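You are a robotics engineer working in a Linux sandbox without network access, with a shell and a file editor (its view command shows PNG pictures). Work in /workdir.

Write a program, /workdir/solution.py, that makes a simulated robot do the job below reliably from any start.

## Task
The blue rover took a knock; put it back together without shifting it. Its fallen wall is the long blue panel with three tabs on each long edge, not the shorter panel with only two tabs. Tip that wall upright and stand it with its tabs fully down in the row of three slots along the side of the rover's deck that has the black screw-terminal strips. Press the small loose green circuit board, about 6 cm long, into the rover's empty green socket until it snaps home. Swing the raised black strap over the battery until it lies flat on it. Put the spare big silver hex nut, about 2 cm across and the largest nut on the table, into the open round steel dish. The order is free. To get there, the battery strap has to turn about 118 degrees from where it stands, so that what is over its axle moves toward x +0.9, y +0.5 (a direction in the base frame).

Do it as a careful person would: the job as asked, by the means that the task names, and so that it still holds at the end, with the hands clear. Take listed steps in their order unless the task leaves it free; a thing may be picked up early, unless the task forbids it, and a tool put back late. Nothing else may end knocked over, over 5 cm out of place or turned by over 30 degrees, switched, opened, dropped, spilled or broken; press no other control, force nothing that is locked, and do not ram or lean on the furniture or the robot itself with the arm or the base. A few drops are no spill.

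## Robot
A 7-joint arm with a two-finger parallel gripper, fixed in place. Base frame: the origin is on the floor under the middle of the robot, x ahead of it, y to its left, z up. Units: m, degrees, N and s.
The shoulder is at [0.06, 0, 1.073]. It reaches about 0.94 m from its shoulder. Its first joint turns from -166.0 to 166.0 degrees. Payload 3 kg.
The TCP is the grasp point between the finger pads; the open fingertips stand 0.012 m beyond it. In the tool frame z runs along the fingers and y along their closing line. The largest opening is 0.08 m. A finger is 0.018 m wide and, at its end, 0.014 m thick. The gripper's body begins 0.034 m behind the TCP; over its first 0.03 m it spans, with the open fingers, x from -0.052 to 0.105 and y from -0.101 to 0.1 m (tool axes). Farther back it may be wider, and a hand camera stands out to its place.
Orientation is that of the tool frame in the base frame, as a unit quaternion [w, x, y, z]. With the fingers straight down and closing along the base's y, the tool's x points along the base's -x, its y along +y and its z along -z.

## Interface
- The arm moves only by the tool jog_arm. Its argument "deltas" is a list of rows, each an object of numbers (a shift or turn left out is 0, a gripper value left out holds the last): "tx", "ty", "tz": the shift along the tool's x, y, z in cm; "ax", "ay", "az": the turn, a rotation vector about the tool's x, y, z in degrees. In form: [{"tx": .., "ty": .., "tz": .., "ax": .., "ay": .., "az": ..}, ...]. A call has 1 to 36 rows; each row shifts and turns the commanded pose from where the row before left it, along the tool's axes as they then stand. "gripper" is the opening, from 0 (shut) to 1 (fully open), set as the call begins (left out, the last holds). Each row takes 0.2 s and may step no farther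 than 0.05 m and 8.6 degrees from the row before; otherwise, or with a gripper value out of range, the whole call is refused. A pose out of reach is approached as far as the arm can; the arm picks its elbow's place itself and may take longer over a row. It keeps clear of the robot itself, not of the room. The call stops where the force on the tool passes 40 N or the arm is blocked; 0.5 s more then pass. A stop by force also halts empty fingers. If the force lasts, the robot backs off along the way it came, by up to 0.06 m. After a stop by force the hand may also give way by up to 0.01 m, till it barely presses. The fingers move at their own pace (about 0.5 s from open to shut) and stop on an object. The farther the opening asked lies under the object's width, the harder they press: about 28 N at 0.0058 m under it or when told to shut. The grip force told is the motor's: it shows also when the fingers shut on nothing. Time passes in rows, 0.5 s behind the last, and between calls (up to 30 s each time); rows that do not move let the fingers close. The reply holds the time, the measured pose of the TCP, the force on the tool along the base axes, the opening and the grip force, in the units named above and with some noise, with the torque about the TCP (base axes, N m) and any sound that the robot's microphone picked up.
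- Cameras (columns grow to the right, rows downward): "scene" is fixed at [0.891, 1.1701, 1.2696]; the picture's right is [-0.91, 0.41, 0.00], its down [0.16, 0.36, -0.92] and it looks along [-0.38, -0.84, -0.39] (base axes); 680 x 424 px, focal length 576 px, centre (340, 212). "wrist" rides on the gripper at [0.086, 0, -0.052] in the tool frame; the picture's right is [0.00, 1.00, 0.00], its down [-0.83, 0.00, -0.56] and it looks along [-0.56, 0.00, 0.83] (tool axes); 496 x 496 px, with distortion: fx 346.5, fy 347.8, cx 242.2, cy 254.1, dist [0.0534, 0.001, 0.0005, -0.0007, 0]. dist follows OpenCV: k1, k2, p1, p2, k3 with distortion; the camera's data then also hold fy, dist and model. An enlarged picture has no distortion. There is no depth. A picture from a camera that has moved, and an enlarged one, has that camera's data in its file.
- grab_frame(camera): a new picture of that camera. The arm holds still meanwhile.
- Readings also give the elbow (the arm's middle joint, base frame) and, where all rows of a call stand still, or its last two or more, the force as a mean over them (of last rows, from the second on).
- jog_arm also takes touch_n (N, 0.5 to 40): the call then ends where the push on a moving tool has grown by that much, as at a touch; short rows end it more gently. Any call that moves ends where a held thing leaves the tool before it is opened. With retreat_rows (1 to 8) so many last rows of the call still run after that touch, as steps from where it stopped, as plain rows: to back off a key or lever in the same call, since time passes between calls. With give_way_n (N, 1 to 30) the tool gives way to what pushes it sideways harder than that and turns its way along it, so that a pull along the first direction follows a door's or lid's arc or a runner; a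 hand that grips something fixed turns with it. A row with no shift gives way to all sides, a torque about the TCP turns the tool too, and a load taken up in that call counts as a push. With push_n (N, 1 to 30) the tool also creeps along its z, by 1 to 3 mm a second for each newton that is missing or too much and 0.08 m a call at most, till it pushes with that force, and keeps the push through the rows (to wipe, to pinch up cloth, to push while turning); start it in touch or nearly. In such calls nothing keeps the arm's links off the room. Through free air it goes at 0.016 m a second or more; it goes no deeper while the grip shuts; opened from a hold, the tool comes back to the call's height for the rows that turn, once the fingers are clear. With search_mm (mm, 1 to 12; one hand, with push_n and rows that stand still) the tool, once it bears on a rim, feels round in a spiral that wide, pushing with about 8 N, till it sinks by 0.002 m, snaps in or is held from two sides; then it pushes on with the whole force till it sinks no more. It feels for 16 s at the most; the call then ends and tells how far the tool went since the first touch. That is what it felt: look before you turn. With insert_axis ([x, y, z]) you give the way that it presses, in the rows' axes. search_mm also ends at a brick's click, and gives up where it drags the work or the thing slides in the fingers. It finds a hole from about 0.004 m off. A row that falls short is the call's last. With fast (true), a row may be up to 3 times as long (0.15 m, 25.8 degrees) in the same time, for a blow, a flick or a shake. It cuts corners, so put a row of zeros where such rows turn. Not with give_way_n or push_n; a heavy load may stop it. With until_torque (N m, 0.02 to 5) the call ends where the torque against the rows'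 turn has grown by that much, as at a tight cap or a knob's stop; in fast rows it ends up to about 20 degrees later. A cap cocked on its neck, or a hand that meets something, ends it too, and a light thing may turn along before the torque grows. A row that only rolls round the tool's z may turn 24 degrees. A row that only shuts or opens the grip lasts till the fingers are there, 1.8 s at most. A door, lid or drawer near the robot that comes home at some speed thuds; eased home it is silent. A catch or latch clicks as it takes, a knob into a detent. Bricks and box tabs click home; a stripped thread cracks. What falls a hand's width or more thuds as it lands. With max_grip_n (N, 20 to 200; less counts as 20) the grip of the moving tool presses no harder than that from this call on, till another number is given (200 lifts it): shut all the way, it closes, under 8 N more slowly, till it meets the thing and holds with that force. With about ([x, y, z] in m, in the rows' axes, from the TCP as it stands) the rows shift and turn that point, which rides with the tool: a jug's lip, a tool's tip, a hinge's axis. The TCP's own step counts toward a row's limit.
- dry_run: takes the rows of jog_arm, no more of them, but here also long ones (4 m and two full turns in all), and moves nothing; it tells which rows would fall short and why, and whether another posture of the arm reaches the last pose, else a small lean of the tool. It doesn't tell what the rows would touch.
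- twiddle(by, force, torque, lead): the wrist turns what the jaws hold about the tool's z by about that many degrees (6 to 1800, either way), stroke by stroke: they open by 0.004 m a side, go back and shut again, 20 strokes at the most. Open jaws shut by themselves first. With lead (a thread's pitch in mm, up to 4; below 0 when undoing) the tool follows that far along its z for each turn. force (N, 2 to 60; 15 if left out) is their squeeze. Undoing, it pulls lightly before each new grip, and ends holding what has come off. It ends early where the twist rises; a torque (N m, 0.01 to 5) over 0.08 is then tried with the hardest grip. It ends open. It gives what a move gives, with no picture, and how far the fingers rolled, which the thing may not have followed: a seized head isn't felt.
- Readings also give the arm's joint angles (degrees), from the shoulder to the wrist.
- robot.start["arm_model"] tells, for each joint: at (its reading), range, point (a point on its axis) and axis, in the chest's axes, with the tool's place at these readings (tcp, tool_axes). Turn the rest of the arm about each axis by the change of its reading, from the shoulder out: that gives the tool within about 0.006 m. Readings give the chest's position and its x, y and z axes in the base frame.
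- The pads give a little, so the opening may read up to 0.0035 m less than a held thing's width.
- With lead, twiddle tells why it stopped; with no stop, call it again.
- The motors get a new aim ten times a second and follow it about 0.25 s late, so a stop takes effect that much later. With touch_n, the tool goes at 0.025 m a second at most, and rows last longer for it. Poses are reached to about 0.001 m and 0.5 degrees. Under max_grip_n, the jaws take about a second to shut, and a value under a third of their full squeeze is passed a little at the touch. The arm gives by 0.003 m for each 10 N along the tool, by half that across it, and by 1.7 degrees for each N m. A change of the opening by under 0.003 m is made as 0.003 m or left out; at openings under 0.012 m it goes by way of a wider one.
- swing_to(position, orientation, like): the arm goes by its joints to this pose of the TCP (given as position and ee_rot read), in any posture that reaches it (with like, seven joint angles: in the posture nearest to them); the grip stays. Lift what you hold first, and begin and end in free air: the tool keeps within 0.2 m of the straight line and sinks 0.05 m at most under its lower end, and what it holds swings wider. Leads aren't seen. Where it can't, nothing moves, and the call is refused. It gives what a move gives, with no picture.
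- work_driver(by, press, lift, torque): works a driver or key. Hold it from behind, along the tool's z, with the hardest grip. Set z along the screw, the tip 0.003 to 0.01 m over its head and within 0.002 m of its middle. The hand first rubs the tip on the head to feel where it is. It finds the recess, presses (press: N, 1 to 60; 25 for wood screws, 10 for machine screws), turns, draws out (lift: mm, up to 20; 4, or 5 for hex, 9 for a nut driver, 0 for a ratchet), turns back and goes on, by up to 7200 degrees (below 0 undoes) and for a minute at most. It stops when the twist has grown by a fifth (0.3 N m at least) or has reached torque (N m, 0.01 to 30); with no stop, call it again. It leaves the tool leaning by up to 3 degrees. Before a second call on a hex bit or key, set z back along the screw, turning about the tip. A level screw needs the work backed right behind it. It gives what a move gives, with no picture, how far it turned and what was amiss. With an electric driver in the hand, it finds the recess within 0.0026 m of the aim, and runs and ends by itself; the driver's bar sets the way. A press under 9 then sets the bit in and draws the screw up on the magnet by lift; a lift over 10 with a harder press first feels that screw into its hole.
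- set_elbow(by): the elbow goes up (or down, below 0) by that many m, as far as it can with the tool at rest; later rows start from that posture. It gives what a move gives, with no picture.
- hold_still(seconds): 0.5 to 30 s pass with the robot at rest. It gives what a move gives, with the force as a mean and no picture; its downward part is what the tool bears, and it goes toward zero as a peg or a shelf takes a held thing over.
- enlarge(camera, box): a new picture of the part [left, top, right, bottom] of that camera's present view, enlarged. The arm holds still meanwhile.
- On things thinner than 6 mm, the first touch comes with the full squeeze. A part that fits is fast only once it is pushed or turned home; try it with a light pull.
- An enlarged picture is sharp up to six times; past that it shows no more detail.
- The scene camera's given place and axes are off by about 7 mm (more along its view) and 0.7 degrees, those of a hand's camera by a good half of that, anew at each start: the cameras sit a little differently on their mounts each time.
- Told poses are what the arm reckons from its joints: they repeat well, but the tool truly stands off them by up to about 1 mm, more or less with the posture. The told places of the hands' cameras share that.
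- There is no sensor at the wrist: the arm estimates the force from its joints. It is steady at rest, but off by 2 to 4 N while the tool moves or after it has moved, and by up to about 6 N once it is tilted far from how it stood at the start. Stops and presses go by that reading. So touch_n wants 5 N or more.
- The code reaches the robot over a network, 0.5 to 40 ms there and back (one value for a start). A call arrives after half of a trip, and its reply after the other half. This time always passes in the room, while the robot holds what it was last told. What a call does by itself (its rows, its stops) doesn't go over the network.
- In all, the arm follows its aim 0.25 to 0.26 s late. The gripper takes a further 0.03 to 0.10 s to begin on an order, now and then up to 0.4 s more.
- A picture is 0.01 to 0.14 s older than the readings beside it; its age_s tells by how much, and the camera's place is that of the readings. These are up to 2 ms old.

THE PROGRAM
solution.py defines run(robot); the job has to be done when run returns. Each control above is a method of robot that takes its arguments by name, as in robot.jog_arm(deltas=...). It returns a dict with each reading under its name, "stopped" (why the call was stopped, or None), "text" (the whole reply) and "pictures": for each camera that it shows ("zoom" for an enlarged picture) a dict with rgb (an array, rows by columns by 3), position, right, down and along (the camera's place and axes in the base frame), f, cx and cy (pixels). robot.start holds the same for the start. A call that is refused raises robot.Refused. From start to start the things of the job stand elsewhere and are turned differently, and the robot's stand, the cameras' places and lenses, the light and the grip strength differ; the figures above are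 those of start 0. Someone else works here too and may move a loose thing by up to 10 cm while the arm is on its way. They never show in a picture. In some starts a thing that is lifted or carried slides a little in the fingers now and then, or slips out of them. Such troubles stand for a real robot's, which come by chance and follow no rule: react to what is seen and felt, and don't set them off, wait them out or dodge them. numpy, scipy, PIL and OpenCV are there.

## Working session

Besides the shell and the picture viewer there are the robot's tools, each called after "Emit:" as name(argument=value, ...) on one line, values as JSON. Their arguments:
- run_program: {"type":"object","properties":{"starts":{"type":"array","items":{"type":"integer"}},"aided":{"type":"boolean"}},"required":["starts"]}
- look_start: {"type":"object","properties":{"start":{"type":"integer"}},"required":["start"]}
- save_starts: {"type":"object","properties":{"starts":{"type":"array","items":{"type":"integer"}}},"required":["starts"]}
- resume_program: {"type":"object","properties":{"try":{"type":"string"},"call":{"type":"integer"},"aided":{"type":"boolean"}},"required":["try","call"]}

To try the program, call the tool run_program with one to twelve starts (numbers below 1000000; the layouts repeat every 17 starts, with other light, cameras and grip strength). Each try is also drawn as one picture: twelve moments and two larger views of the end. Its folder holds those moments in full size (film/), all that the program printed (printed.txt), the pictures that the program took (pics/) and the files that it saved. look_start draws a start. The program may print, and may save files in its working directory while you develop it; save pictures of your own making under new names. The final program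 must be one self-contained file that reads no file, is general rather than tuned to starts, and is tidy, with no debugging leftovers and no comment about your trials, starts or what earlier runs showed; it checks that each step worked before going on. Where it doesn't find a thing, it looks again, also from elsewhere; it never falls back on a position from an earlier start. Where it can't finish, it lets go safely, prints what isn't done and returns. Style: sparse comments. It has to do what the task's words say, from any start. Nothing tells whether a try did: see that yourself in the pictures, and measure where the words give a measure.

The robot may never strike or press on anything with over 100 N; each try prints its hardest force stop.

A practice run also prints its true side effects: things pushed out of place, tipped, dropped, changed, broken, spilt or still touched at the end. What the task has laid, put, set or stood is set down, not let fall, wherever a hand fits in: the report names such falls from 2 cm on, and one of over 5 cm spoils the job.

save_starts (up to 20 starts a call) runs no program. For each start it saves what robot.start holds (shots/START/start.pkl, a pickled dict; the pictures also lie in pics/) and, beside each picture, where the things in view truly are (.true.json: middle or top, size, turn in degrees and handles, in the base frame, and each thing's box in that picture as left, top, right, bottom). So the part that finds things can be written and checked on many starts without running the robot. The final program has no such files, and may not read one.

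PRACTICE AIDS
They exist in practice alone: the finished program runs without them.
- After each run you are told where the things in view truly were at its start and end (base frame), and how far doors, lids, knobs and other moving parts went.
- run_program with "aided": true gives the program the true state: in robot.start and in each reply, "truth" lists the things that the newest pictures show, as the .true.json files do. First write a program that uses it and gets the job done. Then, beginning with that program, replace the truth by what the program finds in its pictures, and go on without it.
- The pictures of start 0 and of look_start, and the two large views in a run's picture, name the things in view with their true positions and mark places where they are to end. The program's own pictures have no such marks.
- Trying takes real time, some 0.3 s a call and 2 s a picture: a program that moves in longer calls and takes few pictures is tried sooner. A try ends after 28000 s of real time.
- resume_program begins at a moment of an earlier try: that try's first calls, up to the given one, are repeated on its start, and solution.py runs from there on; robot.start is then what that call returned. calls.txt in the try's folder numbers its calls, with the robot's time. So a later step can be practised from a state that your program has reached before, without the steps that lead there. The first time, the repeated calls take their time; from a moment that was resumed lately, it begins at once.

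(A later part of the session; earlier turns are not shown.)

Emit:
run_program(starts=[100,101,102,103,104,105,106,107,108,109,110,111], aided=false)

```text
start 100: the program ran to its end; ended at 409 s after 295 calls; force stops 0; side effects: none; picture: runs/052_start100/film.png
truly, at the start (base frame, m): slotted wall panel middle [0.269, 0.518, 0.746], turned -60.0 degrees; far deck slots top [0.508, 0.282, 0.812], turned 120.0 degrees; rover chassis middle [0.574, 0.429, 0.805], turned 120.0 degrees; battery strap middle [0.61, 0.269, 0.88], turned to 120.0 degrees (shut -3.0, open 170.0); nut middle [0.403, 0.615, 0.744], turned 135.0 degrees; steel parts dish middle [0.403, 0.728, 0.752], turned 135.0 degrees; motor nut middle [0.573, 0.241, 0.827], turned 120.0 degrees; motor nut middle [0.587, 0.214, 0.827], turned 120.0 degrees; motor nut middle [0.595, 0.254, 0.827], turned 120.0 degrees; motor nut middle [0.611, 0.226, 0.827], turned 120.0 degrees; rover battery middle [0.636, 0.307, 0.839], turned 120.0 degrees; drive wheel middle [0.555, 0.212, 0.778], turned to 0.0 degrees (shut 0.0, open 360.0); timber stand middle [0.63, 0.321, 0.776], turned 120.0 degrees; motor nut middle [0.708, 0.316, 0.827], turned 120.0 degrees
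truly, at the end (base frame, m): slotted wall panel middle [0.511, 0.277, 0.849], turned 120.0 degrees; far deck slots top [0.508, 0.282, 0.812], turned 120.0 degrees; rover chassis middle [0.575, 0.429, 0.805], turned 120.0 degrees; battery strap middle [0.651, 0.293, 0.852], turned to -0.4 degrees (shut -3.0, open 170.0); nut middle [0.404, 0.73, 0.751], turned 125.0 degrees; steel parts dish middle [0.403, 0.73, 0.752], turned 135.0 degrees; rover battery middle [0.636, 0.307, 0.839], turned 120.0 degrees; light switch middle [0.585, 0.388, 0.837], slid to 0.0 (shut 0.0, open 0.003); controller module middle [0.64, 0.411, 0.849], turned 120.0 degrees; test button middle [0.577, 0.404, 0.835], slid to -0.0 (shut 0.0, open 0.001); motor nut middle [0.595, 0.254, 0.827], turned 120.0 degrees; caster nut middle [0.553, 0.397, 0.827], turned 120.0 degrees; motor nut middle [0.573, 0.241, 0.827], turned 120.0 degrees; caster nut middle [0.601, 0.425, 0.827], turned 120.0 degrees; motor nut middle [0.611, 0.226, 0.827], turned 120.0 degrees; motor nut middle [0.587, 0.214, 0.827], turned 120.0 degrees
truly, parts that move: battery strap turns from -3 (shut) to 170 (open) degrees: 120 at the start, -0.4 to 120 on the way, -0.4 at the end; drive wheel turns from 0 (shut) to 360 (open) degrees: 0 at the start, 0 to 0 on the way, 0 at the end; test button slides from 0 (shut) to 1 (open) mm: -0 at the start, -0 to -0 on the way, -0 at the end; brass wool slides from 0 (shut) to 11 (open) mm: -0 at the start, -0 to -0 on the way, -0 at the end; work lamp switch slides from 0 (shut) to 8 (open) mm: 8 at the start, 8 to 8 on the way, 8 at the end; glue gun switch slides from 0 (shut) to 8 (open) mm: 0 at the start, 0 to 0 on the way, 0 at the end; glue gun trigger slides from 0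 (shut) to 8 (open) mm: -0 at the start, -0 to -0 on the way, -0 at the end; reverse switch slides from 0 (shut) to 3 (open) mm: 0 at the start, 0 to 0 on the way, 0 at the end

start 101: the program ran to its end; ended at 299 s after 222 calls; force stops 0; side effects: none; picture: runs/052_start101/film.png
truly, at the start (base frame, m): slotted wall panel middle [0.198, 0.518, 0.746], turned -60.0 degrees; far deck slots top [0.438, 0.282, 0.812], turned 120.0 degrees; rover chassis middle [0.504, 0.429, 0.805], turned 120.0 degrees; battery strap middle [0.54, 0.269, 0.88], turned to 120.0 degrees (shut -3.0, open 170.0); nut middle [0.332, 0.615, 0.744], turned 135.0 degrees; steel parts dish middle [0.332, 0.728, 0.752], turned 135.0 degrees; work lamp switch middle [0.042, 0.585, 0.774], slid to 0.008 (shut 0.0, open 0.008); work lamp plug middle [-0.073, 0.712, 0.782], turned 135.0 degrees; work lamp cord middle [0.006, 0.701, 0.754]; alcohol pad tin middle [0.113, 0.721, 0.749], turned 135.0 degrees
truly, at the end (base frame, m): slotted wall panel middle [0.441, 0.276, 0.849], turned 120.0 degrees; far deck slots top [0.438, 0.282, 0.812], turned 120.0 degrees; rover chassis middle [0.504, 0.429, 0.805], turned 120.0 degrees; battery strap middle [0.58, 0.293, 0.852], turned to -0.4 degrees (shut -3.0, open 170.0); nut middle [0.332, 0.727, 0.751], turned 135.0 degrees; steel parts dish middle [0.333, 0.729, 0.752], turned 135.0 degrees; rover battery middle [0.565, 0.307, 0.839], turned 120.0 degrees; light switch middle [0.514, 0.388, 0.837], slid to 0.0 (shut 0.0, open 0.003); reverse switch middle [0.517, 0.39, 0.837], slid to 0.0 (shut 0.0, open 0.003); controller module middle [0.57, 0.411, 0.849], turned 120.0 degrees; test button middle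 [0.506, 0.404, 0.835], slid to -0.0 (shut 0.0, open 0.001); motor nut middle [0.524, 0.254, 0.827], turned 120.0 degrees; caster nut middle [0.482, 0.397, 0.827], turned 120.0 degrees; motor nut middle [0.503, 0.241, 0.827], turned 120.0 degrees; caster nut middle [0.531, 0.425, 0.827], turned 120.0 degrees; motor nut middle [0.54, 0.226, 0.827], turned 120.0 degrees
truly, parts that move: battery strap turns from -3 (shut) to 170 (open) degrees: 120 at the start, -0.4 to 120 on the way, -0.4 at the end; work lamp switch slides from 0 (shut) to 8 (open) mm: 8 at the start, 8 to 8 on the way, 8 at the end; drive wheel turns from 0 (shut) to 360 (open) degrees: 0 at the start, 0 to 0 on the way, 0 at the end; drive wheel turns from 0 (shut) to 360 (open) degrees: 0 at the start, 0 to 0 on the way, 0 at the end; drive wheel turns from 0 (shut) to 360 (open) degrees: 0 at the start, 0 to 0 on the way, 0 at the end; test button slides from 0 (shut) to 1 (open) mm: -0 at the start, -0 to -0 on the way, -0 at the end; brass wool slides from 0 (shut) to 11 (open) mm: -0 at the start, -0 to -0 on the way, -0 at the end; glue gun switch slides from 0 (shut) to 8 (open) mm: 0 at the start, 0 to 0 on the way, 0 at the end

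start 102: the program ran to its end; ended at 354 s after 252 calls; force stops 0; side effects: none; picture: runs/052_start102/film.png
truly, at the start (base frame, m): slotted wall panel middle [0.269, 0.518, 0.746], turned -60.0 degrees; far deck slots top [0.508, 0.282, 0.812], turned 120.0 degrees; rover chassis middle [0.574, 0.429, 0.805], turned 120.0 degrees; battery strap middle [0.61, 0.269, 0.88], turned to 120.0 degrees (shut -3.0, open 170.0); nut middle [0.403, 0.615, 0.744], turned 135.0 degrees; steel parts dish middle [0.322, 0.7, 0.752], turned -138.0 degrees; controller module middle [0.446, 0.544, 0.742], turned 135.0 degrees; rover battery middle [0.636, 0.307, 0.839], turned 120.0 degrees; motor nut middle [0.595, 0.254, 0.827], turned 120.0 degrees; motor nut middle [0.587, 0.214, 0.827], turned 120.0 degrees; timber stand middle [0.63, 0.321, 0.776], turned 120.0 degrees; motor nut middle [0.611, 0.226, 0.827], turned 120.0 degrees; drive wheel middle [0.555, 0.212, 0.778], turned to 0.0 degrees (shut 0.0, open 360.0)
truly, at the end (base frame, m): slotted wall panel middle [0.512, 0.276, 0.849], turned 120.0 degrees; far deck slots top [0.508, 0.282, 0.812], turned 120.0 degrees; rover chassis middle [0.574, 0.429, 0.805], turned 120.0 degrees; battery strap middle [0.651, 0.293, 0.852], turned to -0.4 degrees (shut -3.0, open 170.0); nut middle [0.322, 0.7, 0.751], turned 135.0 degrees; steel parts dish middle [0.322, 0.699, 0.752], turned -138.0 degrees; rover battery middle [0.636, 0.307, 0.839], turned 120.0 degrees; reverse switch middle [0.588, 0.39, 0.837], slid to 0.0 (shut 0.0, open 0.003); controller module middle [0.64, 0.411, 0.849], turned 120.0 degrees; motor nut middle [0.595, 0.254, 0.827], turned 120.0 degrees; test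 button middle [0.577, 0.404, 0.835], slid to -0.0 (shut 0.0, open 0.001); motor nut middle [0.573, 0.241, 0.827], turned 120.0 degrees; caster nut middle [0.553, 0.397, 0.827], turned 120.0 degrees; motor nut middle [0.611, 0.226, 0.827], turned 120.0 degrees; caster nut middle [0.601, 0.425, 0.827], turned 120.0 degrees; motor nut middle [0.587, 0.214, 0.827], turned 120.0 degrees
truly, parts that move: battery strap turns from -3 (shut) to 170 (open) degrees: 120 at the start, -0.4 to 120 on the way, -0.4 at the end; drive wheel turns from 0 (shut) to 360 (open) degrees: 0 at the start, 0 to 0 on the way, 0 at the end; drive wheel turns from 0 (shut) to 360 (open) degrees: 0 at the start, 0 to 0 on the way, 0 at the end; drive wheel turns from 0 (shut) to 360 (open) degrees: 0 at the start, 0 to 0 on the way, 0 at the end; test button slides from 0 (shut) to 1 (open) mm: -0 at the start, -0 to -0 on the way, -0 at the end; brass wool slides from 0 (shut) to 11 (open) mm: -0 at the start, -0 to -0 on the way, -0 at the end; work lamp switch slides from 0 (shut) to 8 (open) mm: 8 at the start, 8 to 8 on the way, 8 at the end; reverse switch slides from 0 (shut) to 3 (open) mm: 0 at the start, 0 to 0 on the way, 0 at the end

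start 103: the program ran to its end; ended at 533 s after 403 calls; force stops 0; side effects: none; picture: runs/052_start103/film.png
truly, at the start (base frame, m): slotted wall panel middle [0.269, 0.518, 0.746], turned -60.0 degrees; far deck slots top [0.508, 0.282, 0.812], turned 120.0 degrees; rover chassis middle [0.574, 0.429, 0.805], turned 120.0 degrees; battery strap middle [0.61, 0.269, 0.88], turned to 120.0 degrees (shut -3.0, open 170.0); nut middle [0.403, 0.615, 0.744], turned 135.0 degrees; steel parts dish middle [0.332, 0.709, 0.752], turned 137.0 degrees; work lamp switch middle [0.113, 0.585, 0.774], slid to 0.008 (shut 0.0, open 0.008); work lamp cord middle [0.077, 0.701, 0.754]
truly, at the end (base frame, m): slotted wall panel middle [0.511, 0.277, 0.849], turned 120.0 degrees; far deck slots top [0.508, 0.283, 0.812], turned 120.0 degrees; rover chassis middle [0.575, 0.43, 0.805], turned 120.0 degrees; battery strap middle [0.651, 0.294, 0.852], turned to -0.4 degrees (shut -3.0, open 170.0); nut middle [0.331, 0.711, 0.751], turned 144.0 degrees; steel parts dish middle [0.332, 0.709, 0.752], turned 137.0 degrees; rover battery middle [0.636, 0.308, 0.839], turned 120.0 degrees; light switch middle [0.585, 0.389, 0.837], slid to 0.0 (shut 0.0, open 0.003); reverse switch middle [0.588, 0.391, 0.837], slid to 0.0 (shut 0.0, open 0.003); controller module middle [0.641, 0.413, 0.849], turned 120.0 degrees; motor nut middle [0.594, 0.255, 0.827], turned 120.0 degrees; test button middle [0.577, 0.405, 0.835], slid to -0.0 (shut 0.0, open 0.001); motor nut middle [0.573, 0.242, 0.827], turned 120.0 degrees; caster nut middle [0.553, 0.398, 0.827], turned 120.0 degrees; motor nut middle [0.61, 0.227, 0.827], turned 120.0 degrees; motor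 nut middle [0.587, 0.215, 0.827], turned 120.0 degrees
truly, parts that move: battery strap turns from -3 (shut) to 170 (open) degrees: 120 at the start, -0.4 to 120 on the way, -0.4 at the end; work lamp switch slides from 0 (shut) to 8 (open) mm: 8 at the start, 8 to 8 on the way, 8 at the end; drive wheel turns from 0 (shut) to 360 (open) degrees: 0 at the start, 0 to 0 on the way, 0 at the end; drive wheel turns from 0 (shut) to 360 (open) degrees: 0 at the start, 0 to 0 on the way, 0 at the end; drive wheel turns from 0 (shut) to 360 (open) degrees: 0 at the start, 0 to 0 on the way, 0 at the end; tape lock slides from 0 (shut) to 6 (open) mm: 0 at the start, 0 to 0 on the way, 0 at the end; tape hook slides from 0 (shut) to 58 (open) mm: -0 at the start, -0 to -0 on the way, -0 at the end; test button slides from 0 (shut) to 1 (open) mm: -0 at the start, -0 to -0 on the way, -0 at the end

start 104: the program ran to its end; ended at 304 s after 229 calls; force stops 0; side effects: none; picture: runs/052_start104/film.png
truly, at the start (base frame, m): slotted wall panel middle [0.198, 0.518, 0.746], turned -60.0 degrees; far deck slots top [0.438, 0.282, 0.812], turned 120.0 degrees; rover chassis middle [0.504, 0.429, 0.805], turned 120.0 degrees; battery strap middle [0.54, 0.269, 0.88], turned to 120.0 degrees (shut -3.0, open 170.0); nut middle [0.332, 0.615, 0.744], turned 135.0 degrees; steel parts dish middle [0.283, 0.72, 0.752], turned -36.0 degrees
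truly, at the end (base frame, m): slotted wall panel middle [0.441, 0.276, 0.849], turned 120.0 degrees; far deck slots top [0.438, 0.282, 0.812], turned 120.0 degrees; rover chassis middle [0.504, 0.429, 0.805], turned 120.0 degrees; battery strap middle [0.58, 0.293, 0.852], turned to -0.4 degrees (shut -3.0, open 170.0); nut middle [0.283, 0.72, 0.751], turned 135.0 degrees; steel parts dish middle [0.283, 0.72, 0.752], turned -36.0 degrees; rover battery middle [0.565, 0.307, 0.839], turned 120.0 degrees; reverse switch middle [0.517, 0.39, 0.837], slid to 0.0 (shut 0.0, open 0.003); controller module middle [0.57, 0.411, 0.849], turned 121.0 degrees; test button middle [0.506, 0.404, 0.835], slid to -0.0 (shut 0.0, open 0.001); motor nut middle [0.524, 0.254, 0.827], turned 120.0 degrees; caster nut middle [0.482, 0.397, 0.827], turned 120.0 degrees; motor nut middle [0.503, 0.241, 0.827], turned 120.0 degrees; motor nut middle [0.54, 0.226, 0.827], turned 120.0 degrees; caster nut middle [0.531, 0.425, 0.827], turned 120.0 degrees; motor nut middle [0.517, 0.214, 0.827], turned 120.0 degrees
truly, parts that move: battery strap turns from -3 (shut) to 170 (open) degrees: 120 at the start, -0.4 to 120 on the way, -0.4 at the end; drive wheel turns from 0 (shut) to 360 (open) degrees: 0 at the start, 0 to 0 on the way, 0 at the end; drive wheel turns from 0 (shut) to 360 (open) degrees: 0 at the start, 0 to 0 on the way, 0 at the end; drive wheel turns from 0 (shut) to 360 (open) degrees: 0 at the start, 0 to 0 on the way, 0 at the end; test button slides from 0 (shut) to 1 (open) mm: -0 at the start, -0 to -0 on the way, -0 at the end; brass wool slides from 0 (shut) to 11 (open) mm: -0 at the start, -0 to -0 on the way, -0 at the end; work lamp switch slides from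 0 (shut) to 8 (open) mm: 8 at the start, 8 to 8 on the way, 8 at the end; reverse switch slides from 0 (shut) to 3 (open) mm: 0 at the start, 0 to 0 on the way, 0 at the end

start 105: the program ran to its end; ended at 1774 s after 1222 calls; force stops 0; side effects: none; picture: runs/052_start105/film.png
truly, at the start (base frame, m): slotted wall panel middle [0.269, 0.447, 0.746], turned -60.0 degrees; far deck slots top [0.508, 0.211, 0.812], turned 120.0 degrees; rover chassis middle [0.574, 0.358, 0.805], turned 120.0 degrees; battery strap middle [0.61, 0.198, 0.88], turned to 120.0 degrees (shut -3.0, open 170.0); nut middle [0.403, 0.544, 0.744], turned 135.0 degrees; steel parts dish middle [0.359, 0.651, 0.752], turned -41.0 degrees; controller module middle [0.446, 0.474, 0.742], turned 135.0 degrees; motor nut middle [0.573, 0.17, 0.827], turned 120.0 degrees
truly, at the end (base frame, m): slotted wall panel middle [0.512, 0.206, 0.849], turned 121.0 degrees; rover chassis middle [0.574, 0.358, 0.805], turned 120.0 degrees; battery strap middle [0.651, 0.222, 0.852], turned to -0.4 degrees (shut -3.0, open 170.0); nut middle [0.359, 0.649, 0.751], turned 160.0 degrees; steel parts dish middle [0.359, 0.651, 0.752], turned -41.0 degrees; battery power lead middle [0.737, 0.089, 0.799]; battery return lead middle [0.746, 0.095, 0.796]; start button middle [0.774, -0.057, 0.788], slid to -0.0 (shut 0.0, open 0.002); charger mode switch middle [0.804, -0.087, 0.789], slid to 0.0 (shut 0.0, open 0.01); balance wire middle [0.701, 0.089, 0.798]; balance wire middle [0.698, 0.088, 0.798]; balance wire middle [0.696, 0.086, 0.799]; main switch middle [0.916, 0.081, 0.774], slid to 0.0 (shut 0.0, open 0.01); balance wire middle [0.693, 0.085, 0.798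]; charge current dial middle [0.834, -0.115, 0.793], turned to 0.0 degrees (shut 0.0, open 180.0); cell button middle [0.893, -0.005, 0.759], slid to -0.0 (shut 0.0, open 0.002)
truly, parts that move: battery strap turns from -3 (shut) to 170 (open) degrees: 120 at the start, -0.4 to 120 on the way, -0.4 at the end; drive wheel turns from 0 (shut) to 360 (open) degrees: 0 at the start, 0 to 0 on the way, 0 at the end; test button slides from 0 (shut) to 1 (open) mm: -0 at the start, -0 to -0 on the way, -0 at the end; brass wool slides from 0 (shut) to 11 (open) mm: -0 at the start, -0 to -0 on the way, -0 at the end; work lamp switch slides from 0 (shut) to 8 (open) mm: 8 at the start, 8 to 8 on the way, 8 at the end; glue gun switch slides from 0 (shut) to 8 (open) mm: 0 at the start, 0 to 0 on the way, 0 at the end; glue gun trigger slides from 0 (shut) to 8 (open) mm: -0 at the start, -0 to -0 on the way, -0 at the end; reverse switch slides from 0 (shut) to 3 (open) mm: 0 at the start, 0 to 0 on the way, 0 at the end
Not done, the wall is not in its slots: the wall was not found

start 106: the program ran to its end; ended at 330 s after 227 calls; force stops 0; side effects: none; picture: runs/052_start106/film.png
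truly, at the start (base frame, m): slotted wall panel middle [0.269, 0.447, 0.746], turned -60.0 degrees; far deck slots top [0.508, 0.211, 0.812], turned 120.0 degrees; rover chassis middle [0.574, 0.358, 0.805], turned 120.0 degrees; battery strap middle [0.61, 0.198, 0.88], turned to 120.0 degrees (shut -3.0, open 170.0); nut middle [0.403, 0.544, 0.744], turned 135.0 degrees; steel parts dish middle [0.324, 0.622, 0.752], turned 137.0 degrees; work lamp switch middle [0.113, 0.515, 0.774], slid to 0.008 (shut 0.0, open 0.008); work lamp plug middle [-0.002, 0.641, 0.782], turned 135.0 degrees; work lamp cord middle [0.077, 0.63, 0.754]; alcohol pad tin middle [0.184, 0.651, 0.749], turned 135.0 degrees
truly, at the end (base frame, m): slotted wall panel middle [0.512, 0.205, 0.849], turned 120.0 degrees; far deck slots top [0.508, 0.211, 0.812], turned 120.0 degrees; rover chassis middle [0.575, 0.358, 0.805], turned 120.0 degrees; battery strap middle [0.651, 0.222, 0.852], turned to -0.4 degrees (shut -3.0, open 170.0); nut middle [0.325, 0.624, 0.751], turned 135.0 degrees; steel parts dish middle [0.324, 0.622, 0.752], turned 137.0 degrees; rover battery middle [0.636, 0.236, 0.839], turned 120.0 degrees; light switch middle [0.585, 0.317, 0.837], slid to 0.0 (shut 0.0, open 0.003); reverse switch middle [0.588, 0.319, 0.837], slid to 0.0 (shut 0.0, open 0.003); controller module middle [0.641, 0.341, 0.849], turned 120.0 degrees; test button middle [0.577, 0.333, 0.835], slid to -0.0 (shut 0.0, open 0.001); motor nut middle [0.595, 0.183, 0.827], turned 120.0 degrees; caster nut middle [0.553, 0.326, 0.827], turned 120.0 degrees; motor nut middle [0.573, 0.17, 0.827], turned 120.0 degrees; caster nut middle [0.601, 0.354, 0.827], turned 120.0 degrees; motor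 nut middle [0.611, 0.155, 0.827], turned 120.0 degrees
truly, parts that move: battery strap turns from -3 (shut) to 170 (open) degrees: 120 at the start, -0.4 to 120 on the way, -0.4 at the end; work lamp switch slides from 0 (shut) to 8 (open) mm: 8 at the start, 8 to 8 on the way, 8 at the end; drive wheel turns from 0 (shut) to 360 (open) degrees: 0 at the start, 0 to 0 on the way, 0 at the end; drive wheel turns from 0 (shut) to 360 (open) degrees: 0 at the start, 0 to 0 on the way, 0 at the end; test button slides from 0 (shut) to 1 (open) mm: -0 at the start, -0 to -0 on the way, -0 at the end; drive wheel turns from 0 (shut) to 360 (open) degrees: 0 at the start, 0 to 0 on the way, 0 at the end; brass wool slides from 0 (shut) to 11 (open) mm: -0 at the start, -0 to -0 on the way, -0 at the end; reverse switch slides from 0 (shut) to 3 (open) mm: 0 at the start, 0 to 0 on the way, 0 at the end

start 107: the program ran to its end; ended at 486 s after 329 calls; force stops 0; side effects: none; picture: runs/052_start107/film.png
truly, at the start (base frame, m): slotted wall panel middle [0.234, 0.482, 0.746], turned -60.0 degrees; far deck slots top [0.473, 0.246, 0.812], turned 120.0 degrees; rover chassis middle [0.539, 0.393, 0.805], turned 120.0 degrees; battery strap middle [0.575, 0.234, 0.88], turned to 120.0 degrees (shut -3.0, open 170.0); nut middle [0.368, 0.58, 0.744], turned 135.0 degrees; steel parts dish middle [0.32, 0.685, 0.752], turned 142.0 degrees; motor nut middle [0.552, 0.179, 0.827], turned 120.0 degrees; motor nut middle [0.538, 0.205, 0.827], turned 120.0 degrees; motor nut middle [0.575, 0.19, 0.827], turned 120.0 degrees; drive wheel middle [0.52, 0.177, 0.778], turned to 0.0 degrees (shut 0.0, open 360.0); motor nut middle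 [0.559, 0.219, 0.827], turned 120.0 degrees; balance board middle [0.626, -0.004, 0.744], turned 135.0 degrees; balance wire middle [0.657, 0.121, 0.798]; balance wire middle [0.66, 0.121, 0.799]; balance wire middle [0.663, 0.123, 0.798]; balance wire middle [0.665, 0.124, 0.798]
truly, at the end (base frame, m): slotted wall panel middle [0.476, 0.241, 0.849], turned 120.0 degrees; far deck slots top [0.473, 0.247, 0.812], turned 120.0 degrees; rover chassis middle [0.539, 0.394, 0.805], turned 120.0 degrees; battery strap middle [0.616, 0.258, 0.852], turned to -0.4 degrees (shut -3.0, open 170.0); nut middle [0.32, 0.684, 0.751], turned 135.0 degrees; steel parts dish middle [0.32, 0.685, 0.752], turned 142.0 degrees; rover battery middle [0.6, 0.271, 0.839], turned 120.0 degrees; light switch middle [0.55, 0.353, 0.837], slid to 0.0 (shut 0.0, open 0.003); controller module middle [0.605, 0.376, 0.849], turned 121.0 degrees; test button middle [0.542, 0.369, 0.835], slid to -0.0 (shut 0.0, open 0.001); motor nut middle [0.559, 0.219, 0.827], turned 120.0 degrees; motor nut middle [0.538, 0.205, 0.827], turned 120.0 degrees; caster nut middle [0.518, 0.362, 0.827], turned 120.0 degrees; motor nut middle [0.575, 0.19, 0.827], turned 120.0 degrees; caster nut middle [0.566, 0.39, 0.827], turned 120.0 degrees; motor nut middle [0.552, 0.179, 0.827], turned 120.0 degrees
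truly, parts that move: battery strap turns from -3 (shut) to 170 (open) degrees: 120 at the start, -0.4 to 120 on the way, -0.4 at the end; drive wheel turns from 0 (shut) to 360 (open) degrees: 0 at the start, 0 to 0 on the way, 0 at the end; test button slides from 0 (shut) to 1 (open) mm: -0 at the start, -0 to -0 on the way, -0 at the end; brass wool slides from 0 (shut) to 11 (open) mm: -0 at the start, -0 to -0 on the way, -0 at the end; work lamp switch slides from 0 (shut) to 8 (open) mm: 8 at the start, 8 to 8 on the way, 8 at the end; reverse switch slides from 0 (shut) to 3 (open) mm: -0 at the start, -0 to -0 on the way, 0 at the end; light switch slides from 0 (shut) to 3 (open) mm: -0 at the start, -0 to -0 on the way, 0 at the end; glue gun trigger slides from 0 (shut) to 8 (open) mm: -0 at the start, -0 to -0 on the way, -0 at the end

start 108: the program ran to its end; ended at 314 s after 220 calls; force stops 0; side effects: none; picture: runs/052_start108/film.png
truly, at the start (base frame, m): slotted wall panel middle [0.269, 0.447, 0.746], turned -60.0 degrees; far deck slots top [0.508, 0.211, 0.812], turned 120.0 degrees; rover chassis middle [0.574, 0.358, 0.805], turned 120.0 degrees; battery strap middle [0.61, 0.198, 0.88], turned to 120.0 degrees (shut -3.0, open 170.0); nut middle [0.403, 0.544, 0.744], turned 135.0 degrees; steel parts dish middle [0.34, 0.633, 0.752], turned 50.0 degrees; motor nut middle [0.573, 0.17, 0.827], turned 120.0 degrees; motor nut middle [0.595, 0.183, 0.827], turned 120.0 degrees; motor nut middle [0.587, 0.143, 0.827], turned 120.0 degrees; motor nut middle [0.611, 0.155, 0.827], turned 120.0 degrees; rover battery middle [0.636, 0.236, 0.839], turned 120.0 degrees; caster nut middle [0.553, 0.326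, 0.827], turned 120.0 degrees; drive wheel middle [0.555, 0.142, 0.778], turned to 0.0 degrees (shut 0.0, open 360.0); motor nut middle [0.708, 0.245, 0.827], turned 120.0 degrees; timber stand middle [0.63, 0.251, 0.776], turned 120.0 degrees; motor nut middle [0.724, 0.218, 0.827], turned 120.0 degrees
truly, at the end (base frame, m): slotted wall panel middle [0.512, 0.206, 0.849], turned 120.0 degrees; far deck slots top [0.508, 0.211, 0.812], turned 120.0 degrees; rover chassis middle [0.574, 0.358, 0.805], turned 120.0 degrees; battery strap middle [0.651, 0.222, 0.852], turned to -0.4 degrees (shut -3.0, open 170.0); nut middle [0.339, 0.633, 0.751], turned 133.0 degrees; steel parts dish middle [0.337, 0.634, 0.752], turned 48.0 degrees; rover battery middle [0.636, 0.236, 0.839], turned 120.0 degrees; reverse switch middle [0.588, 0.319, 0.837], slid to 0.0 (shut 0.0, open 0.003); controller module middle [0.64, 0.341, 0.849], turned 120.0 degrees; test button middle [0.577, 0.333, 0.835], slid to -0.0 (shut 0.0, open 0.001); motor nut middle [0.595, 0.183, 0.827], turned 120.0 degrees; motor nut middle [0.573, 0.17, 0.827], turned 120.0 degrees; caster nut middle [0.553, 0.326, 0.827], turned 120.0 degrees; motor nut middle [0.611, 0.155, 0.827], turned 120.0 degrees; caster nut middle [0.601, 0.354, 0.827], turned 120.0 degrees; motor nut middle [0.587, 0.143, 0.827], turned 120.0 degrees
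truly, parts that move: battery strap turns from -3 (shut) to 170 (open) degrees: 120 at the start, -0.4 to 120 on the way, -0.4 at the end; drive wheel turns from 0 (shut) to 360 (open) degrees: 0 at the start, 0 to 0 on the way, 0 at the end; test button slides from 0 (shut) to 1 (open) mm: -0 at the start, -0 to -0 on the way, -0 at the end; brass wool slides from 0 (shut) to 11 (open) mm: -0 at the start, -0 to -0 on the way, -0 at the end; work lamp switch slides from 0 (shut) to 8 (open) mm: 8 at the start, 8 to 8 on the way, 8 at the end; reverse switch slides from 0 (shut) to 3 (open) mm: 0 at the start, 0 to 0 on the way, 0 at the end; light switch slides from 0 (shut) to 3 (open) mm: 0 at the start, 0 to 0 on the way, 0 at the end; glue gun trigger slides from 0 (shut) to 8 (open) mm: -0 at the start, -0 to -0 on the way, -0 at the end

start 109: the program ran to its end; ended at 322 s after 227 calls; force stops 0; side effects: none; picture: runs/052_start109/film.png
truly, at the start (base frame, m): slotted wall panel middle [0.198, 0.447, 0.746], turned -60.0 degrees; far deck slots top [0.438, 0.211, 0.812], turned 120.0 degrees; rover chassis middle [0.504, 0.358, 0.805], turned 120.0 degrees; battery strap middle [0.54, 0.198, 0.88], turned to 120.0 degrees (shut -3.0, open 170.0); nut middle [0.332, 0.544, 0.744], turned 135.0 degrees; steel parts dish middle [0.238, 0.606, 0.752], turned -43.0 degrees; motor nut middle [0.503, 0.17, 0.827], turned 120.0 degrees; motor nut middle [0.517, 0.143, 0.827], turned 120.0 degrees; motor nut middle [0.524, 0.183, 0.827], turned 120.0 degrees; motor nut middle [0.54, 0.155, 0.827], turned 120.0 degrees; rover battery middle [0.565, 0.236, 0.839], turned 120.0 degrees; drive wheel middle [0.484, 0.142,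 0.778], turned to 0.0 degrees (shut 0.0, open 360.0); caster nut middle [0.482, 0.326, 0.827], turned 120.0 degrees; balance wire middle [0.622, 0.085, 0.798]; balance wire middle [0.625, 0.086, 0.799]; balance wire middle [0.627, 0.088, 0.798]
truly, at the end (base frame, m): slotted wall panel middle [0.44, 0.205, 0.849], turned 120.0 degrees; far deck slots top [0.438, 0.211, 0.812], turned 120.0 degrees; rover chassis middle [0.504, 0.358, 0.805], turned 120.0 degrees; battery strap middle [0.58, 0.222, 0.852], turned to -0.4 degrees (shut -3.0, open 170.0); nut middle [0.239, 0.605, 0.751], turned 135.0 degrees; steel parts dish middle [0.24, 0.606, 0.752], turned -42.0 degrees; rover battery middle [0.565, 0.236, 0.839], turned 120.0 degrees; light switch middle [0.514, 0.317, 0.837], slid to 0.0 (shut 0.0, open 0.003); reverse switch middle [0.517, 0.319, 0.837], slid to 0.0 (shut 0.0, open 0.003); controller module middle [0.57, 0.341, 0.849], turned 121.0 degrees; test button middle [0.506, 0.333, 0.835], slid to -0.0 (shut 0.0, open 0.001); motor nut middle [0.524, 0.183, 0.827], turned 120.0 degrees; caster nut middle [0.482, 0.326, 0.827], turned 120.0 degrees; motor nut middle [0.503, 0.17, 0.827], turned 120.0 degrees; caster nut middle [0.531, 0.354, 0.827], turned 120.0 degrees; motor nut middle [0.54, 0.155, 0.827], turned 120.0 degrees
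truly, parts that move: battery strap turns from -3 (shut) to 170 (open) degrees: 120 at the start, -0.4 to 120 on the way, -0.4 at the end; drive wheel turns from 0 (shut) to 360 (open) degrees: 0 at the start, 0 to 0 on the way, 0 at the end; test button slides from 0 (shut) to 1 (open) mm: -0 at the start, -0 to -0 on the way, -0 at the end; brass wool slides from 0 (shut) to 11 (open) mm: -0 at the start, -0 to -0 on the way, -0 at the end; work lamp switch slides from 0 (shut) to 8 (open) mm: 8 at the start, 8 to 8 on the way, 8 at the end; reverse switch slides from 0 (shut) to 3 (open) mm: 0 at the start, 0 to 0 on the way, 0 at the end; light switch slides from 0 (shut) to 3 (open) mm: 0 at the start, 0 to 0 on the way, 0 at the end; glue gun trigger slides from 0 (shut) to 8 (open) mm: -0 at the start, -0 to -0 on the way, -0 at the end

start 110: the program ran to its end; ended at 325 s after 243 calls; force stops 0; side effects: none; picture: runs/052_start110/film.png
truly, at the start (base frame, m): slotted wall panel middle [0.198, 0.447, 0.746], turned -60.0 degrees; far deck slots top [0.438, 0.211, 0.812], turned 120.0 degrees; rover chassis middle [0.504, 0.358, 0.805], turned 120.0 degrees; battery strap middle [0.54, 0.198, 0.88], turned to 120.0 degrees (shut -3.0, open 170.0); nut middle [0.332, 0.544, 0.744], turned 135.0 degrees; steel parts dish middle [0.279, 0.637, 0.752], turned -135.0 degrees; rover battery middle [0.565, 0.236, 0.839], turned 120.0 degrees; motor nut middle [0.503, 0.17, 0.827], turned 120.0 degrees; motor nut middle [0.524, 0.183, 0.827], turned 120.0 degrees; controller module middle [0.375, 0.474, 0.742], turned 135.0 degrees; motor nut middle [0.517, 0.143, 0.827], turned 120.0 degrees; motor nut middle [0.54,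 0.155, 0.827], turned 120.0 degrees; timber stand middle [0.559, 0.251, 0.776], turned 120.0 degrees; drive wheel middle [0.484, 0.142, 0.778], turned to 0.0 degrees (shut 0.0, open 360.0); motor nut middle [0.637, 0.245, 0.827], turned 120.0 degrees
truly, at the end (base frame, m): slotted wall panel middle [0.441, 0.205, 0.849], turned 120.0 degrees; far deck slots top [0.438, 0.211, 0.812], turned 120.0 degrees; rover chassis middle [0.504, 0.358, 0.805], turned 120.0 degrees; battery strap middle [0.58, 0.222, 0.852], turned to -0.4 degrees (shut -3.0, open 170.0); nut middle [0.279, 0.638, 0.751], turned 135.0 degrees; steel parts dish middle [0.279, 0.637, 0.752], turned -135.0 degrees; rover battery middle [0.565, 0.236, 0.839], turned 120.0 degrees; light switch middle [0.514, 0.317, 0.837], slid to 0.0 (shut 0.0, open 0.003); reverse switch middle [0.517, 0.319, 0.837], slid to 0.0 (shut 0.0, open 0.003); controller module middle [0.57, 0.341, 0.849], turned 120.0 degrees; test button middle [0.506, 0.333, 0.835], slid to -0.0 (shut 0.0, open 0.001); motor nut middle [0.524, 0.183, 0.827], turned 120.0 degrees; caster nut middle [0.482, 0.326, 0.827], turned 120.0 degrees; motor nut middle [0.503, 0.17, 0.827], turned 120.0 degrees; caster nut middle [0.531, 0.354, 0.827], turned 120.0 degrees; motor nut middle [0.54, 0.155, 0.827], turned 120.0 degrees
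truly, parts that move: battery strap turns from -3 (shut) to 170 (open) degrees: 120 at the start, -0.4 to 120 on the way, -0.4 at the end; drive wheel turns from 0 (shut) to 360 (open) degrees: 0 at the start, 0 to 0 on the way, 0 at the end; test button slides from 0 (shut) to 1 (open) mm: -0 at the start, -0 to -0 on the way, -0 at the end; brass wool slides from 0 (shut) to 11 (open) mm: -0 at the start, -0 to -0 on the way, -0 at the end; work lamp switch slides from 0 (shut) to 8 (open) mm: 8 at the start, 8 to 8 on the way, 8 at the end; glue gun switch slides from 0 (shut) to 8 (open) mm: 0 at the start, 0 to 0 on the way, 0 at the end; glue gun trigger slides from 0 (shut) to 8 (open) mm: -0 at the start, -0 to -0 on the way, -0 at the end; reverse switch slides from 0 (shut) to 3 (open) mm: 0 at the start, 0 to 0 on the way, 0 at the end

start 111: the program ran to its end; ended at 365 s after 257 calls; force stops 0; side effects: none; picture: runs/052_start111/film.png
truly, at the start (base frame, m): slotted wall panel middle [0.234, 0.482, 0.746], turned -60.0 degrees; far deck slots top [0.473, 0.246, 0.812], turned 120.0 degrees; rover chassis middle [0.539, 0.393, 0.805], turned 120.0 degrees; battery strap middle [0.575, 0.234, 0.88], turned to 120.0 degrees (shut -3.0, open 170.0); nut middle [0.368, 0.58, 0.744], turned 135.0 degrees; steel parts dish middle [0.317, 0.68, 0.752], turned -137.0 degrees; motor nut middle [0.538, 0.205, 0.827], turned 120.0 degrees; motor nut middle [0.559, 0.219, 0.827], turned 120.0 degrees; motor nut middle [0.552, 0.179, 0.827], turned 120.0 degrees; rover battery middle [0.6, 0.271, 0.839], turned 120.0 degrees; motor nut middle [0.575, 0.19, 0.827], turned 120.0 degrees; drive wheel middle [0.52, 0.177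, 0.778], turned to 0.0 degrees (shut 0.0, open 360.0); timber stand middle [0.595, 0.286, 0.776], turned 120.0 degrees; motor nut middle [0.673, 0.281, 0.827], turned 120.0 degrees; controller module middle [0.41, 0.509, 0.742], turned 135.0 degrees; motor nut middle [0.688, 0.253, 0.827], turned 120.0 degrees
truly, at the end (base frame, m): slotted wall panel middle [0.476, 0.241, 0.849], turned 120.0 degrees; far deck slots top [0.473, 0.246, 0.812], turned 120.0 degrees; rover chassis middle [0.539, 0.394, 0.805], turned 120.0 degrees; battery strap middle [0.616, 0.258, 0.852], turned to -0.4 degrees (shut -3.0, open 170.0); nut middle [0.317, 0.681, 0.751], turned 131.0 degrees; steel parts dish middle [0.317, 0.68, 0.752], turned -137.0 degrees; rover battery middle [0.6, 0.272, 0.839], turned 120.0 degrees; light switch middle [0.549, 0.353, 0.837], slid to 0.0 (shut 0.0, open 0.003); reverse switch middle [0.552, 0.354, 0.837], slid to 0.0 (shut 0.0, open 0.003); controller module middle [0.605, 0.376, 0.849], turned 121.0 degrees; test button middle [0.541, 0.369, 0.835], slid to -0.0 (shut 0.0, open 0.001); motor nut middle [0.559, 0.219, 0.827], turned 120.0 degrees; caster nut middle [0.517, 0.362, 0.827], turned 120.0 degrees; motor nut middle [0.538, 0.205, 0.827], turned 120.0 degrees; motor nut middle [0.575, 0.191, 0.827], turned 120.0 degrees; caster nut middle [0.566, 0.39, 0.827], turned 120.0 degrees
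truly, parts that move: battery strap turns from -3 (shut) to 170 (open) degrees: 120 at the start, -0.4 to 120 on the way, -0.4 at the end; drive wheel turns from 0 (shut) to 360 (open) degrees: 0 at the start, 0 to 0 on the way, 0 at the end; test button slides from 0 (shut) to 1 (open) mm: -0 at the start, -0 to -0 on the way, -0 at the end; brass wool slides from 0 (shut) to 11 (open) mm: -0 at the start, -0 to -0 on the way, -0 at the end; work lamp switch slides from 0 (shut) to 8 (open) mm: 8 at the start, 8 to 8 on the way, 8 at the end; glue gun switch slides from 0 (shut) to 8 (open) mm: 0 at the start, 0 to 0 on the way, 0 at the end; glue gun trigger slides from 0 (shut) to 8 (open) mm: -0 at the start, -0 to -0 on the way, -0 at the end; reverse switch slides from 0 (shut) to 3 (open) mm: 0 at the start, 0 to 0 on the way, 0 at the end
```

View /workdir/runs/052_start105/film.png

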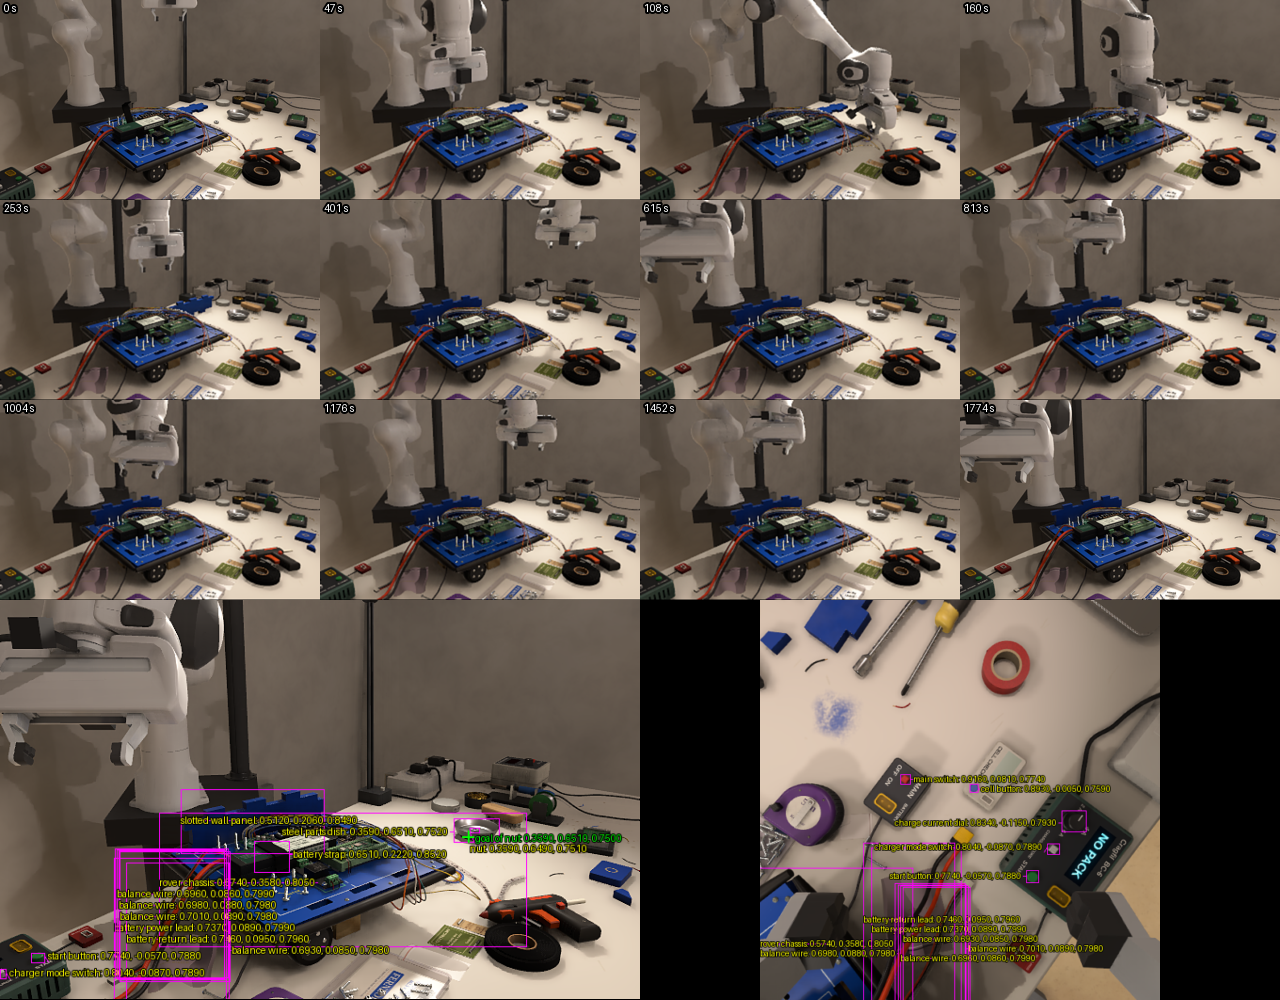

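```bash
cd /workdir && cat sq.py && python3 sq.py 052 105 | cut -c1-220 | head -150; cat sh.py chk.py
```

```text
import sys,glob,os
def seq(run,s):
    d=f'runs/{run:03d}_start{s}'
    pics=sorted(int(os.path.basename(f)[:3]) for f in glob.glob(d+'/pics/*.png'))[2:]
    L=[l.split() for l in open(d+'/calls.txt')]
    out='';last=-1;i=0
    for l in L:
        t=float(l[1])
        if int(t//40)>last: out+=f' [{int(t)}s #{l[0]}]'; last=int(t//40)
        if l[3] in('grab_frame','enlarge'):
            out+=('G' if l[3][0]=='g' else 'z')+(str(pics[i]) if i<len(pics) else '')+' '; i+=1
        else: out+={'jog_arm':'j','swing_to':'S'}.get(l[3],'')
    print(s,out)
if __name__=='__main__': seq(int(sys.argv[1]),sys.argv[2])
105  [0s #1]G1 jjG7 jG11 jG16 jG21 jG25 jG30 jj [41s #30]jjjjjG44 jG50 z51 z52 jjG58 z59 jz64 j [80s #55]jjG71 z72 z73 jG77 z78 z79 z80 jG85 z86 jz91 jjjz99 j [120s #85]jjjG100 z100 z101 jG101 z102 jG102 z103 jz103 jjjj 
import cv2, numpy as np, glob
def sheet(run, names, cols, f='v/m.png', size=256):
    ims=[]
    for r,n in names:
        im=cv2.imread(glob.glob(f'runs/{run:03d}_start{r}/pics/{n:03d}_*.png')[0]); im=cv2.resize(im,(size,size),interpolation=cv2.INTER_AREA)
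        cv2.putText(im,f'{r}:{n}',(3,14),0,0.5,(0,0,255),2); ims.append(im)
    while len(ims)%cols: ims.append(np.zeros_like(ims[0]))
    cv2.imwrite(f,np.vstack([np.hstack(ims[i:i+cols]) for i in range(0,len(ims),cols)]))
import json, sys, cv2, numpy as np
from final import *
def pat(r,n):
    j=json.load(open(f'runs/{r}/pics/{n}_wrist.json')); j['rgb']=cv2.imread(f'runs/{r}/pics/{n}_wrist.png')[...,::-1]
    mount=Pose((86,0,-52),Rotation.from_matrix(np.array([[0,1,0],[-0.83,0,-0.56],[-0.56,0,0.83]]).T).as_matrix())
    view=View(j,mount)
    xs, ys = np.arange(0, 80, 0.25), np.arange(-4.5, 4.6, 0.25)
    red = view.sample(view.project(lattice(xs, ys, [0])).reshape(len(ys), len(xs), 2))[..., 0]
    fine, coarse = (cv2.GaussianBlur(np.log(red + 10), (0, 0), blur) for blur in (1, 4))
    return np.tanh(10 * (fine - coarse))
def cmp(r,a,bs):
    p=pat(r,a)
    for b in bs:
        m=cv2.matchTemplate(pat(r,b),p[4:-4,40:-40],cv2.TM_CCOEFF_NORMED).max(0)
        print(r,a,b,'shift mm',(m.argmax()-40)/4,'score',round(float(m.max()),2),'at zero',round(float(m[38:43].max()),2))
if __name__=='__main__':
    cmp('045_start57',213,(218,221,224)); cmp('045_start57',270,(271,274)); cmp('045_start57',352,(356,359,362,365))
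```

```bash
cd /workdir && python3 sq.py 052 105 | fold -w 220 | head -12; ls runs/052_start105 runs/052_start105/pics | head -20; ls runs/052_start105/pics | wc -l; awk '$2>270 && $2<360' runs/052_start105/calls.txt | cut -c1-200
```

```text
105  [0s #1]G1 jjG7 jG11 jG16 jG21 jG25 jG30 jj [41s #30]jjjjjG44 jG50 z51 z52 jjG58 z59 jz64 j [80s #55]jjG71 z72 z73 jG77 z78 z79 z80 jG85 z86 jz91 jjjz99 j [120s #85]jjjG100 z100 z101 jG101 z102 jG102 z103 jz103 jjjj 
[160s #112]jjjjjjjjjjjG104 z104 jz104 jz105 jz105 jjjjj [201s #153]jjjjjG106 z106 jG106 z107 jG107 z108 jjG108 jj [240s #179]jjjjjjG108 z109 z109 jG109 jjG110 G110  [281s #200]jG110 jG111 jG111 jG111 jjjjjjjjjjjj [322s #
231]jjG112 jG112 jG113 z113 jjG113 jG114 jG114 jG114  [361s #261]jG115 jG115 jSG115 jG116 jG116  [401s #283]jG117 jG117 jjG118 jG118 jG118 jjjG119 jG119  [442s #315]jG120 jG120 jG120 jG121 jG121 jG121 jG121  [485s #342]j
G122 jG122 jG123 jjG123 jSG124  [520s #366]jG124 jjjG125 jG125 jG125 jG126 jG126  [561s #392]jG126 jG127 jG127 jG128 jG128 jG154 jG155  [603s #421]jjG159 jG163 jG168 jjjG185 jG186 jG191 jG192  [642s #452]jG196 jG197 jG20
3 jSG216 jG217 jG218  [687s #477]jG223 jG228 jjG229 jG232 jG235 jjjG239  [724s #505]jG242 jG267 jG271 jG275 jjG276 jG282  [761s #530]jG286 jG290 jG294 jG299 jG303 jjG308  [801s #556]jSG313 jG317 jjjG322 jG326 jG332 jG336
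 jG341  [841s #586]jG347 jG351 jG355 jG360 jG364 j [880s #608]G368 jG372 jjG377 jG381 jG385 jjjG390 jG394  [920s #639]jG400 jG405 jG409 jG416 jG420 jSG424 jG428  [965s #667]jG432 jG437 jG441 jjG445 jG449 jG454  [1000s #6
93]jjjG458 jG462 z468 z472 jG477 jG483 jG487 jG491 jG495  [1040s #725]jG499 jG504 jSG508 jG513 jG517 j [1080s #748]G521 jG525 jjG530 jG536 jG540 jjjG544 jG550  [1121s #779]jG554 jG559 jG563 jG567 jG572 jG576 jG580  [1162
s #806]jG584 jG589 jG593 jjG597 jSG603 jG608  [1200s #833]jjjG612 jG619 jG623 jG627 jG631 j [1240s #857]jG635 jG639 jG643 jG648 jG652 jG656 jG660  [1282s #886]jjG664 jG670 jG674 jjjG678 jG685 jG689 jG693  [1321s #917]jG6
97 jG701 jG705 jSG709 jG715 jG719  [1366s #942]jG723 jG727 jjG731 jG737 jG741 jjjG745  [1403s #970]jG752 jG756 jG757 jG758 jG762 jG766 jG770  [1443s #998]jG774 jG778 jG782 jG786 jjG792 j [1482s #1021]SG796 jG800 jjjG804 
jG808 jG814 jG818 jG822  [1527s #1051]jG828 jG833 jG837 jG841 jG845 jG849  [1561s #1075]jG853 jjG857 jG861 jG865 jjjG869 jG874 j [1600s #1104]G880 jG885 jG889 jG895 jG899 jSG903 jG907  [1644s #1131]jG911 jG917 jG921 jjG9
25 jG929 jG933 j [1680s #1158]jjG937 jG941 jG947 jG951 jG955 j [1720s #1181]G961 jG966 jG970 jG974 jG978 jG982 jG986  [1761s #1209]jjG991 jG995 jG999 jj
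runs/052_start105:
calls.txt
film
film.png
pics
printed.txt
solution.py

runs/052_start105/pics:
000_scene.json
000_scene.png
000_wrist.json
000_wrist.png
001_scene.json
001_scene.png
007_wrist.json
007_wrist.png
011_wrist.json
011_wrist.png
016_wrist.json
578
195 272.6 s jog_arm
196 273.5 s jog_arm
197 274.5 s hold_still
198 274.6 s grab_frame
199 274.6 s grab_frame
200 281.9 s jog_arm
201 283.0 s hold_still
202 283.0 s grab_frame
203 284.7 s jog_arm
204 285.7 s hold_still
205 285.8 s grab_frame
206 288.7 s jog_arm
207 289.7 s hold_still
208 289.7 s grab_frame
209 292.7 s jog_arm
210 293.7 s hold_still
211 293.7 s grab_frame
212 294.7 s jog_arm
213 295.7 s hold_still
214 296.6 s jog_arm
215 297.6 s hold_still
216 298.6 s jog_arm
217 299.6 s hold_still
218 300.5 s jog_arm
219 301.5 s hold_still
220 302.5 s jog_arm
221 303.5 s hold_still
222 304.4 s jog_arm
223 305.4 s hold_still
224 306.4 s jog_arm
225 308.1 s jog_arm
226 310.5 s jog_arm
227 312.1 s jog_arm
228 313.4 s jog_arm
229 315.1 s jog_arm
230 315.2 s dry_run
231 322.9 s jog_arm
232 325.0 s jog_arm
233 326.1 s hold_still
234 326.1 s grab_frame
235 326.1 s dry_run
236 327.8 s jog_arm
237 328.9 s hold_still
238 328.9 s grab_frame
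239 328.9 s dry_run
240 331.5 s jog_arm
241 332.5 s hold_still
242 332.5 s grab_frame
243 332.6 s enlarge
244 332.7 s dry_run
245 340.6 s jog_arm
246 342.1 s jog_arm
247 343.1 s hold_still
248 343.1 s grab_frame
249 343.2 s dry_run
250 346.5 s jog_arm
251 347.5 s hold_still
252 347.5 s grab_frame
253 347.6 s dry_run
254 350.9 s jog_arm
255 351.9 s hold_still
256 351.9 s grab_frame
257 352.0 s dry_run
258 355.3 s jog_arm
259 356.3 s hold_still
260 356.3 s grab_frame
```

```bash
cd /workdir && sed -i "s/int(os.path.basename(f)\[:3\])/int(os.path.basename(f).split('_')[0])/" sq.py && python3 sq.py 052 105 | cut -c1-900 | fold -w 220; ls runs/052_start105/pics/*.png | sed 's/.*\///' | sort -n | sed -n 40,75p | tr '\n' ' '
```

```text
105  [0s #1]G1 jjG7 jG11 jG16 jG21 jG25 jG30 jj [41s #30]jjjjjG44 jG50 z51 z52 jjG58 z59 jz64 j [80s #55]jjG71 z72 z73 jG77 z78 z79 z80 jG85 z86 jz91 jjjz99 j [120s #85]jjjG108 z109 z110 jG114 z115 jG120 z121 jz126 jjjj 
[160s #112]jjjjjjjjjjjG154 z155 jz159 jz163 jz168 jjjjj [201s #153]jjjjjG185 z186 jG191 z192 jG196 z197 jjG203 jj [240s #179]jjjjjjG216 z217 z218 jG223 jjG228 G229  [281s #200]jG232 jG235 jG239 jG242 jjjjjjjjjjjj [322s #
231]jjG267 jG271 jG275 z276 jjG282 jG286 jG290 jG294  [361s #261]jG299 jG303 jSG308 jG313 jG317  [401s #283]jG322 jG326 jjG332 jG336 jG341 jjjG347 jG351  [442s #315]jG355 jG360 jG364 jG368 jG372 jG377 jG381  [485s #342]j
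G385 jG390 jG394 jjG400 jSG405  [520s #366]jG409 jjjG416 jG420 jG424 jG428 jG432  [561s #392]jG437 jG441 jG445 jG449 jG454 jG458 jG462  [603s #421]jjG468 jG472 jG477 jjjG483 jG487 jG491 jG495  [642s #452]jG499 jG504 jG50
8 jSG513 jG517 jG521
168_zoom.png 185_wrist.png 186_zoom.png 191_wrist.png 192_zoom.png 196_wrist.png 197_zoom.png 203_wrist.png 216_wrist.png 217_zoom.png 218_zoom.png 223_wrist.png 228_wrist.png 229_wrist.png 232_wrist.png 235_wrist.png 239_wrist.png 242_wrist.png 267_wrist.png 271_wrist.png 275_wrist.png 276_zoom.png 282_wrist.png 286_wrist.png 290_wrist.png 294_wrist.png 299_wrist.png 303_wrist.png 308_wrist.png 313_wrist.png 317_wrist.png 322_wrist.png 326_wrist.png 332_wrist.png 336_wrist.png 341_wrist.png 
```

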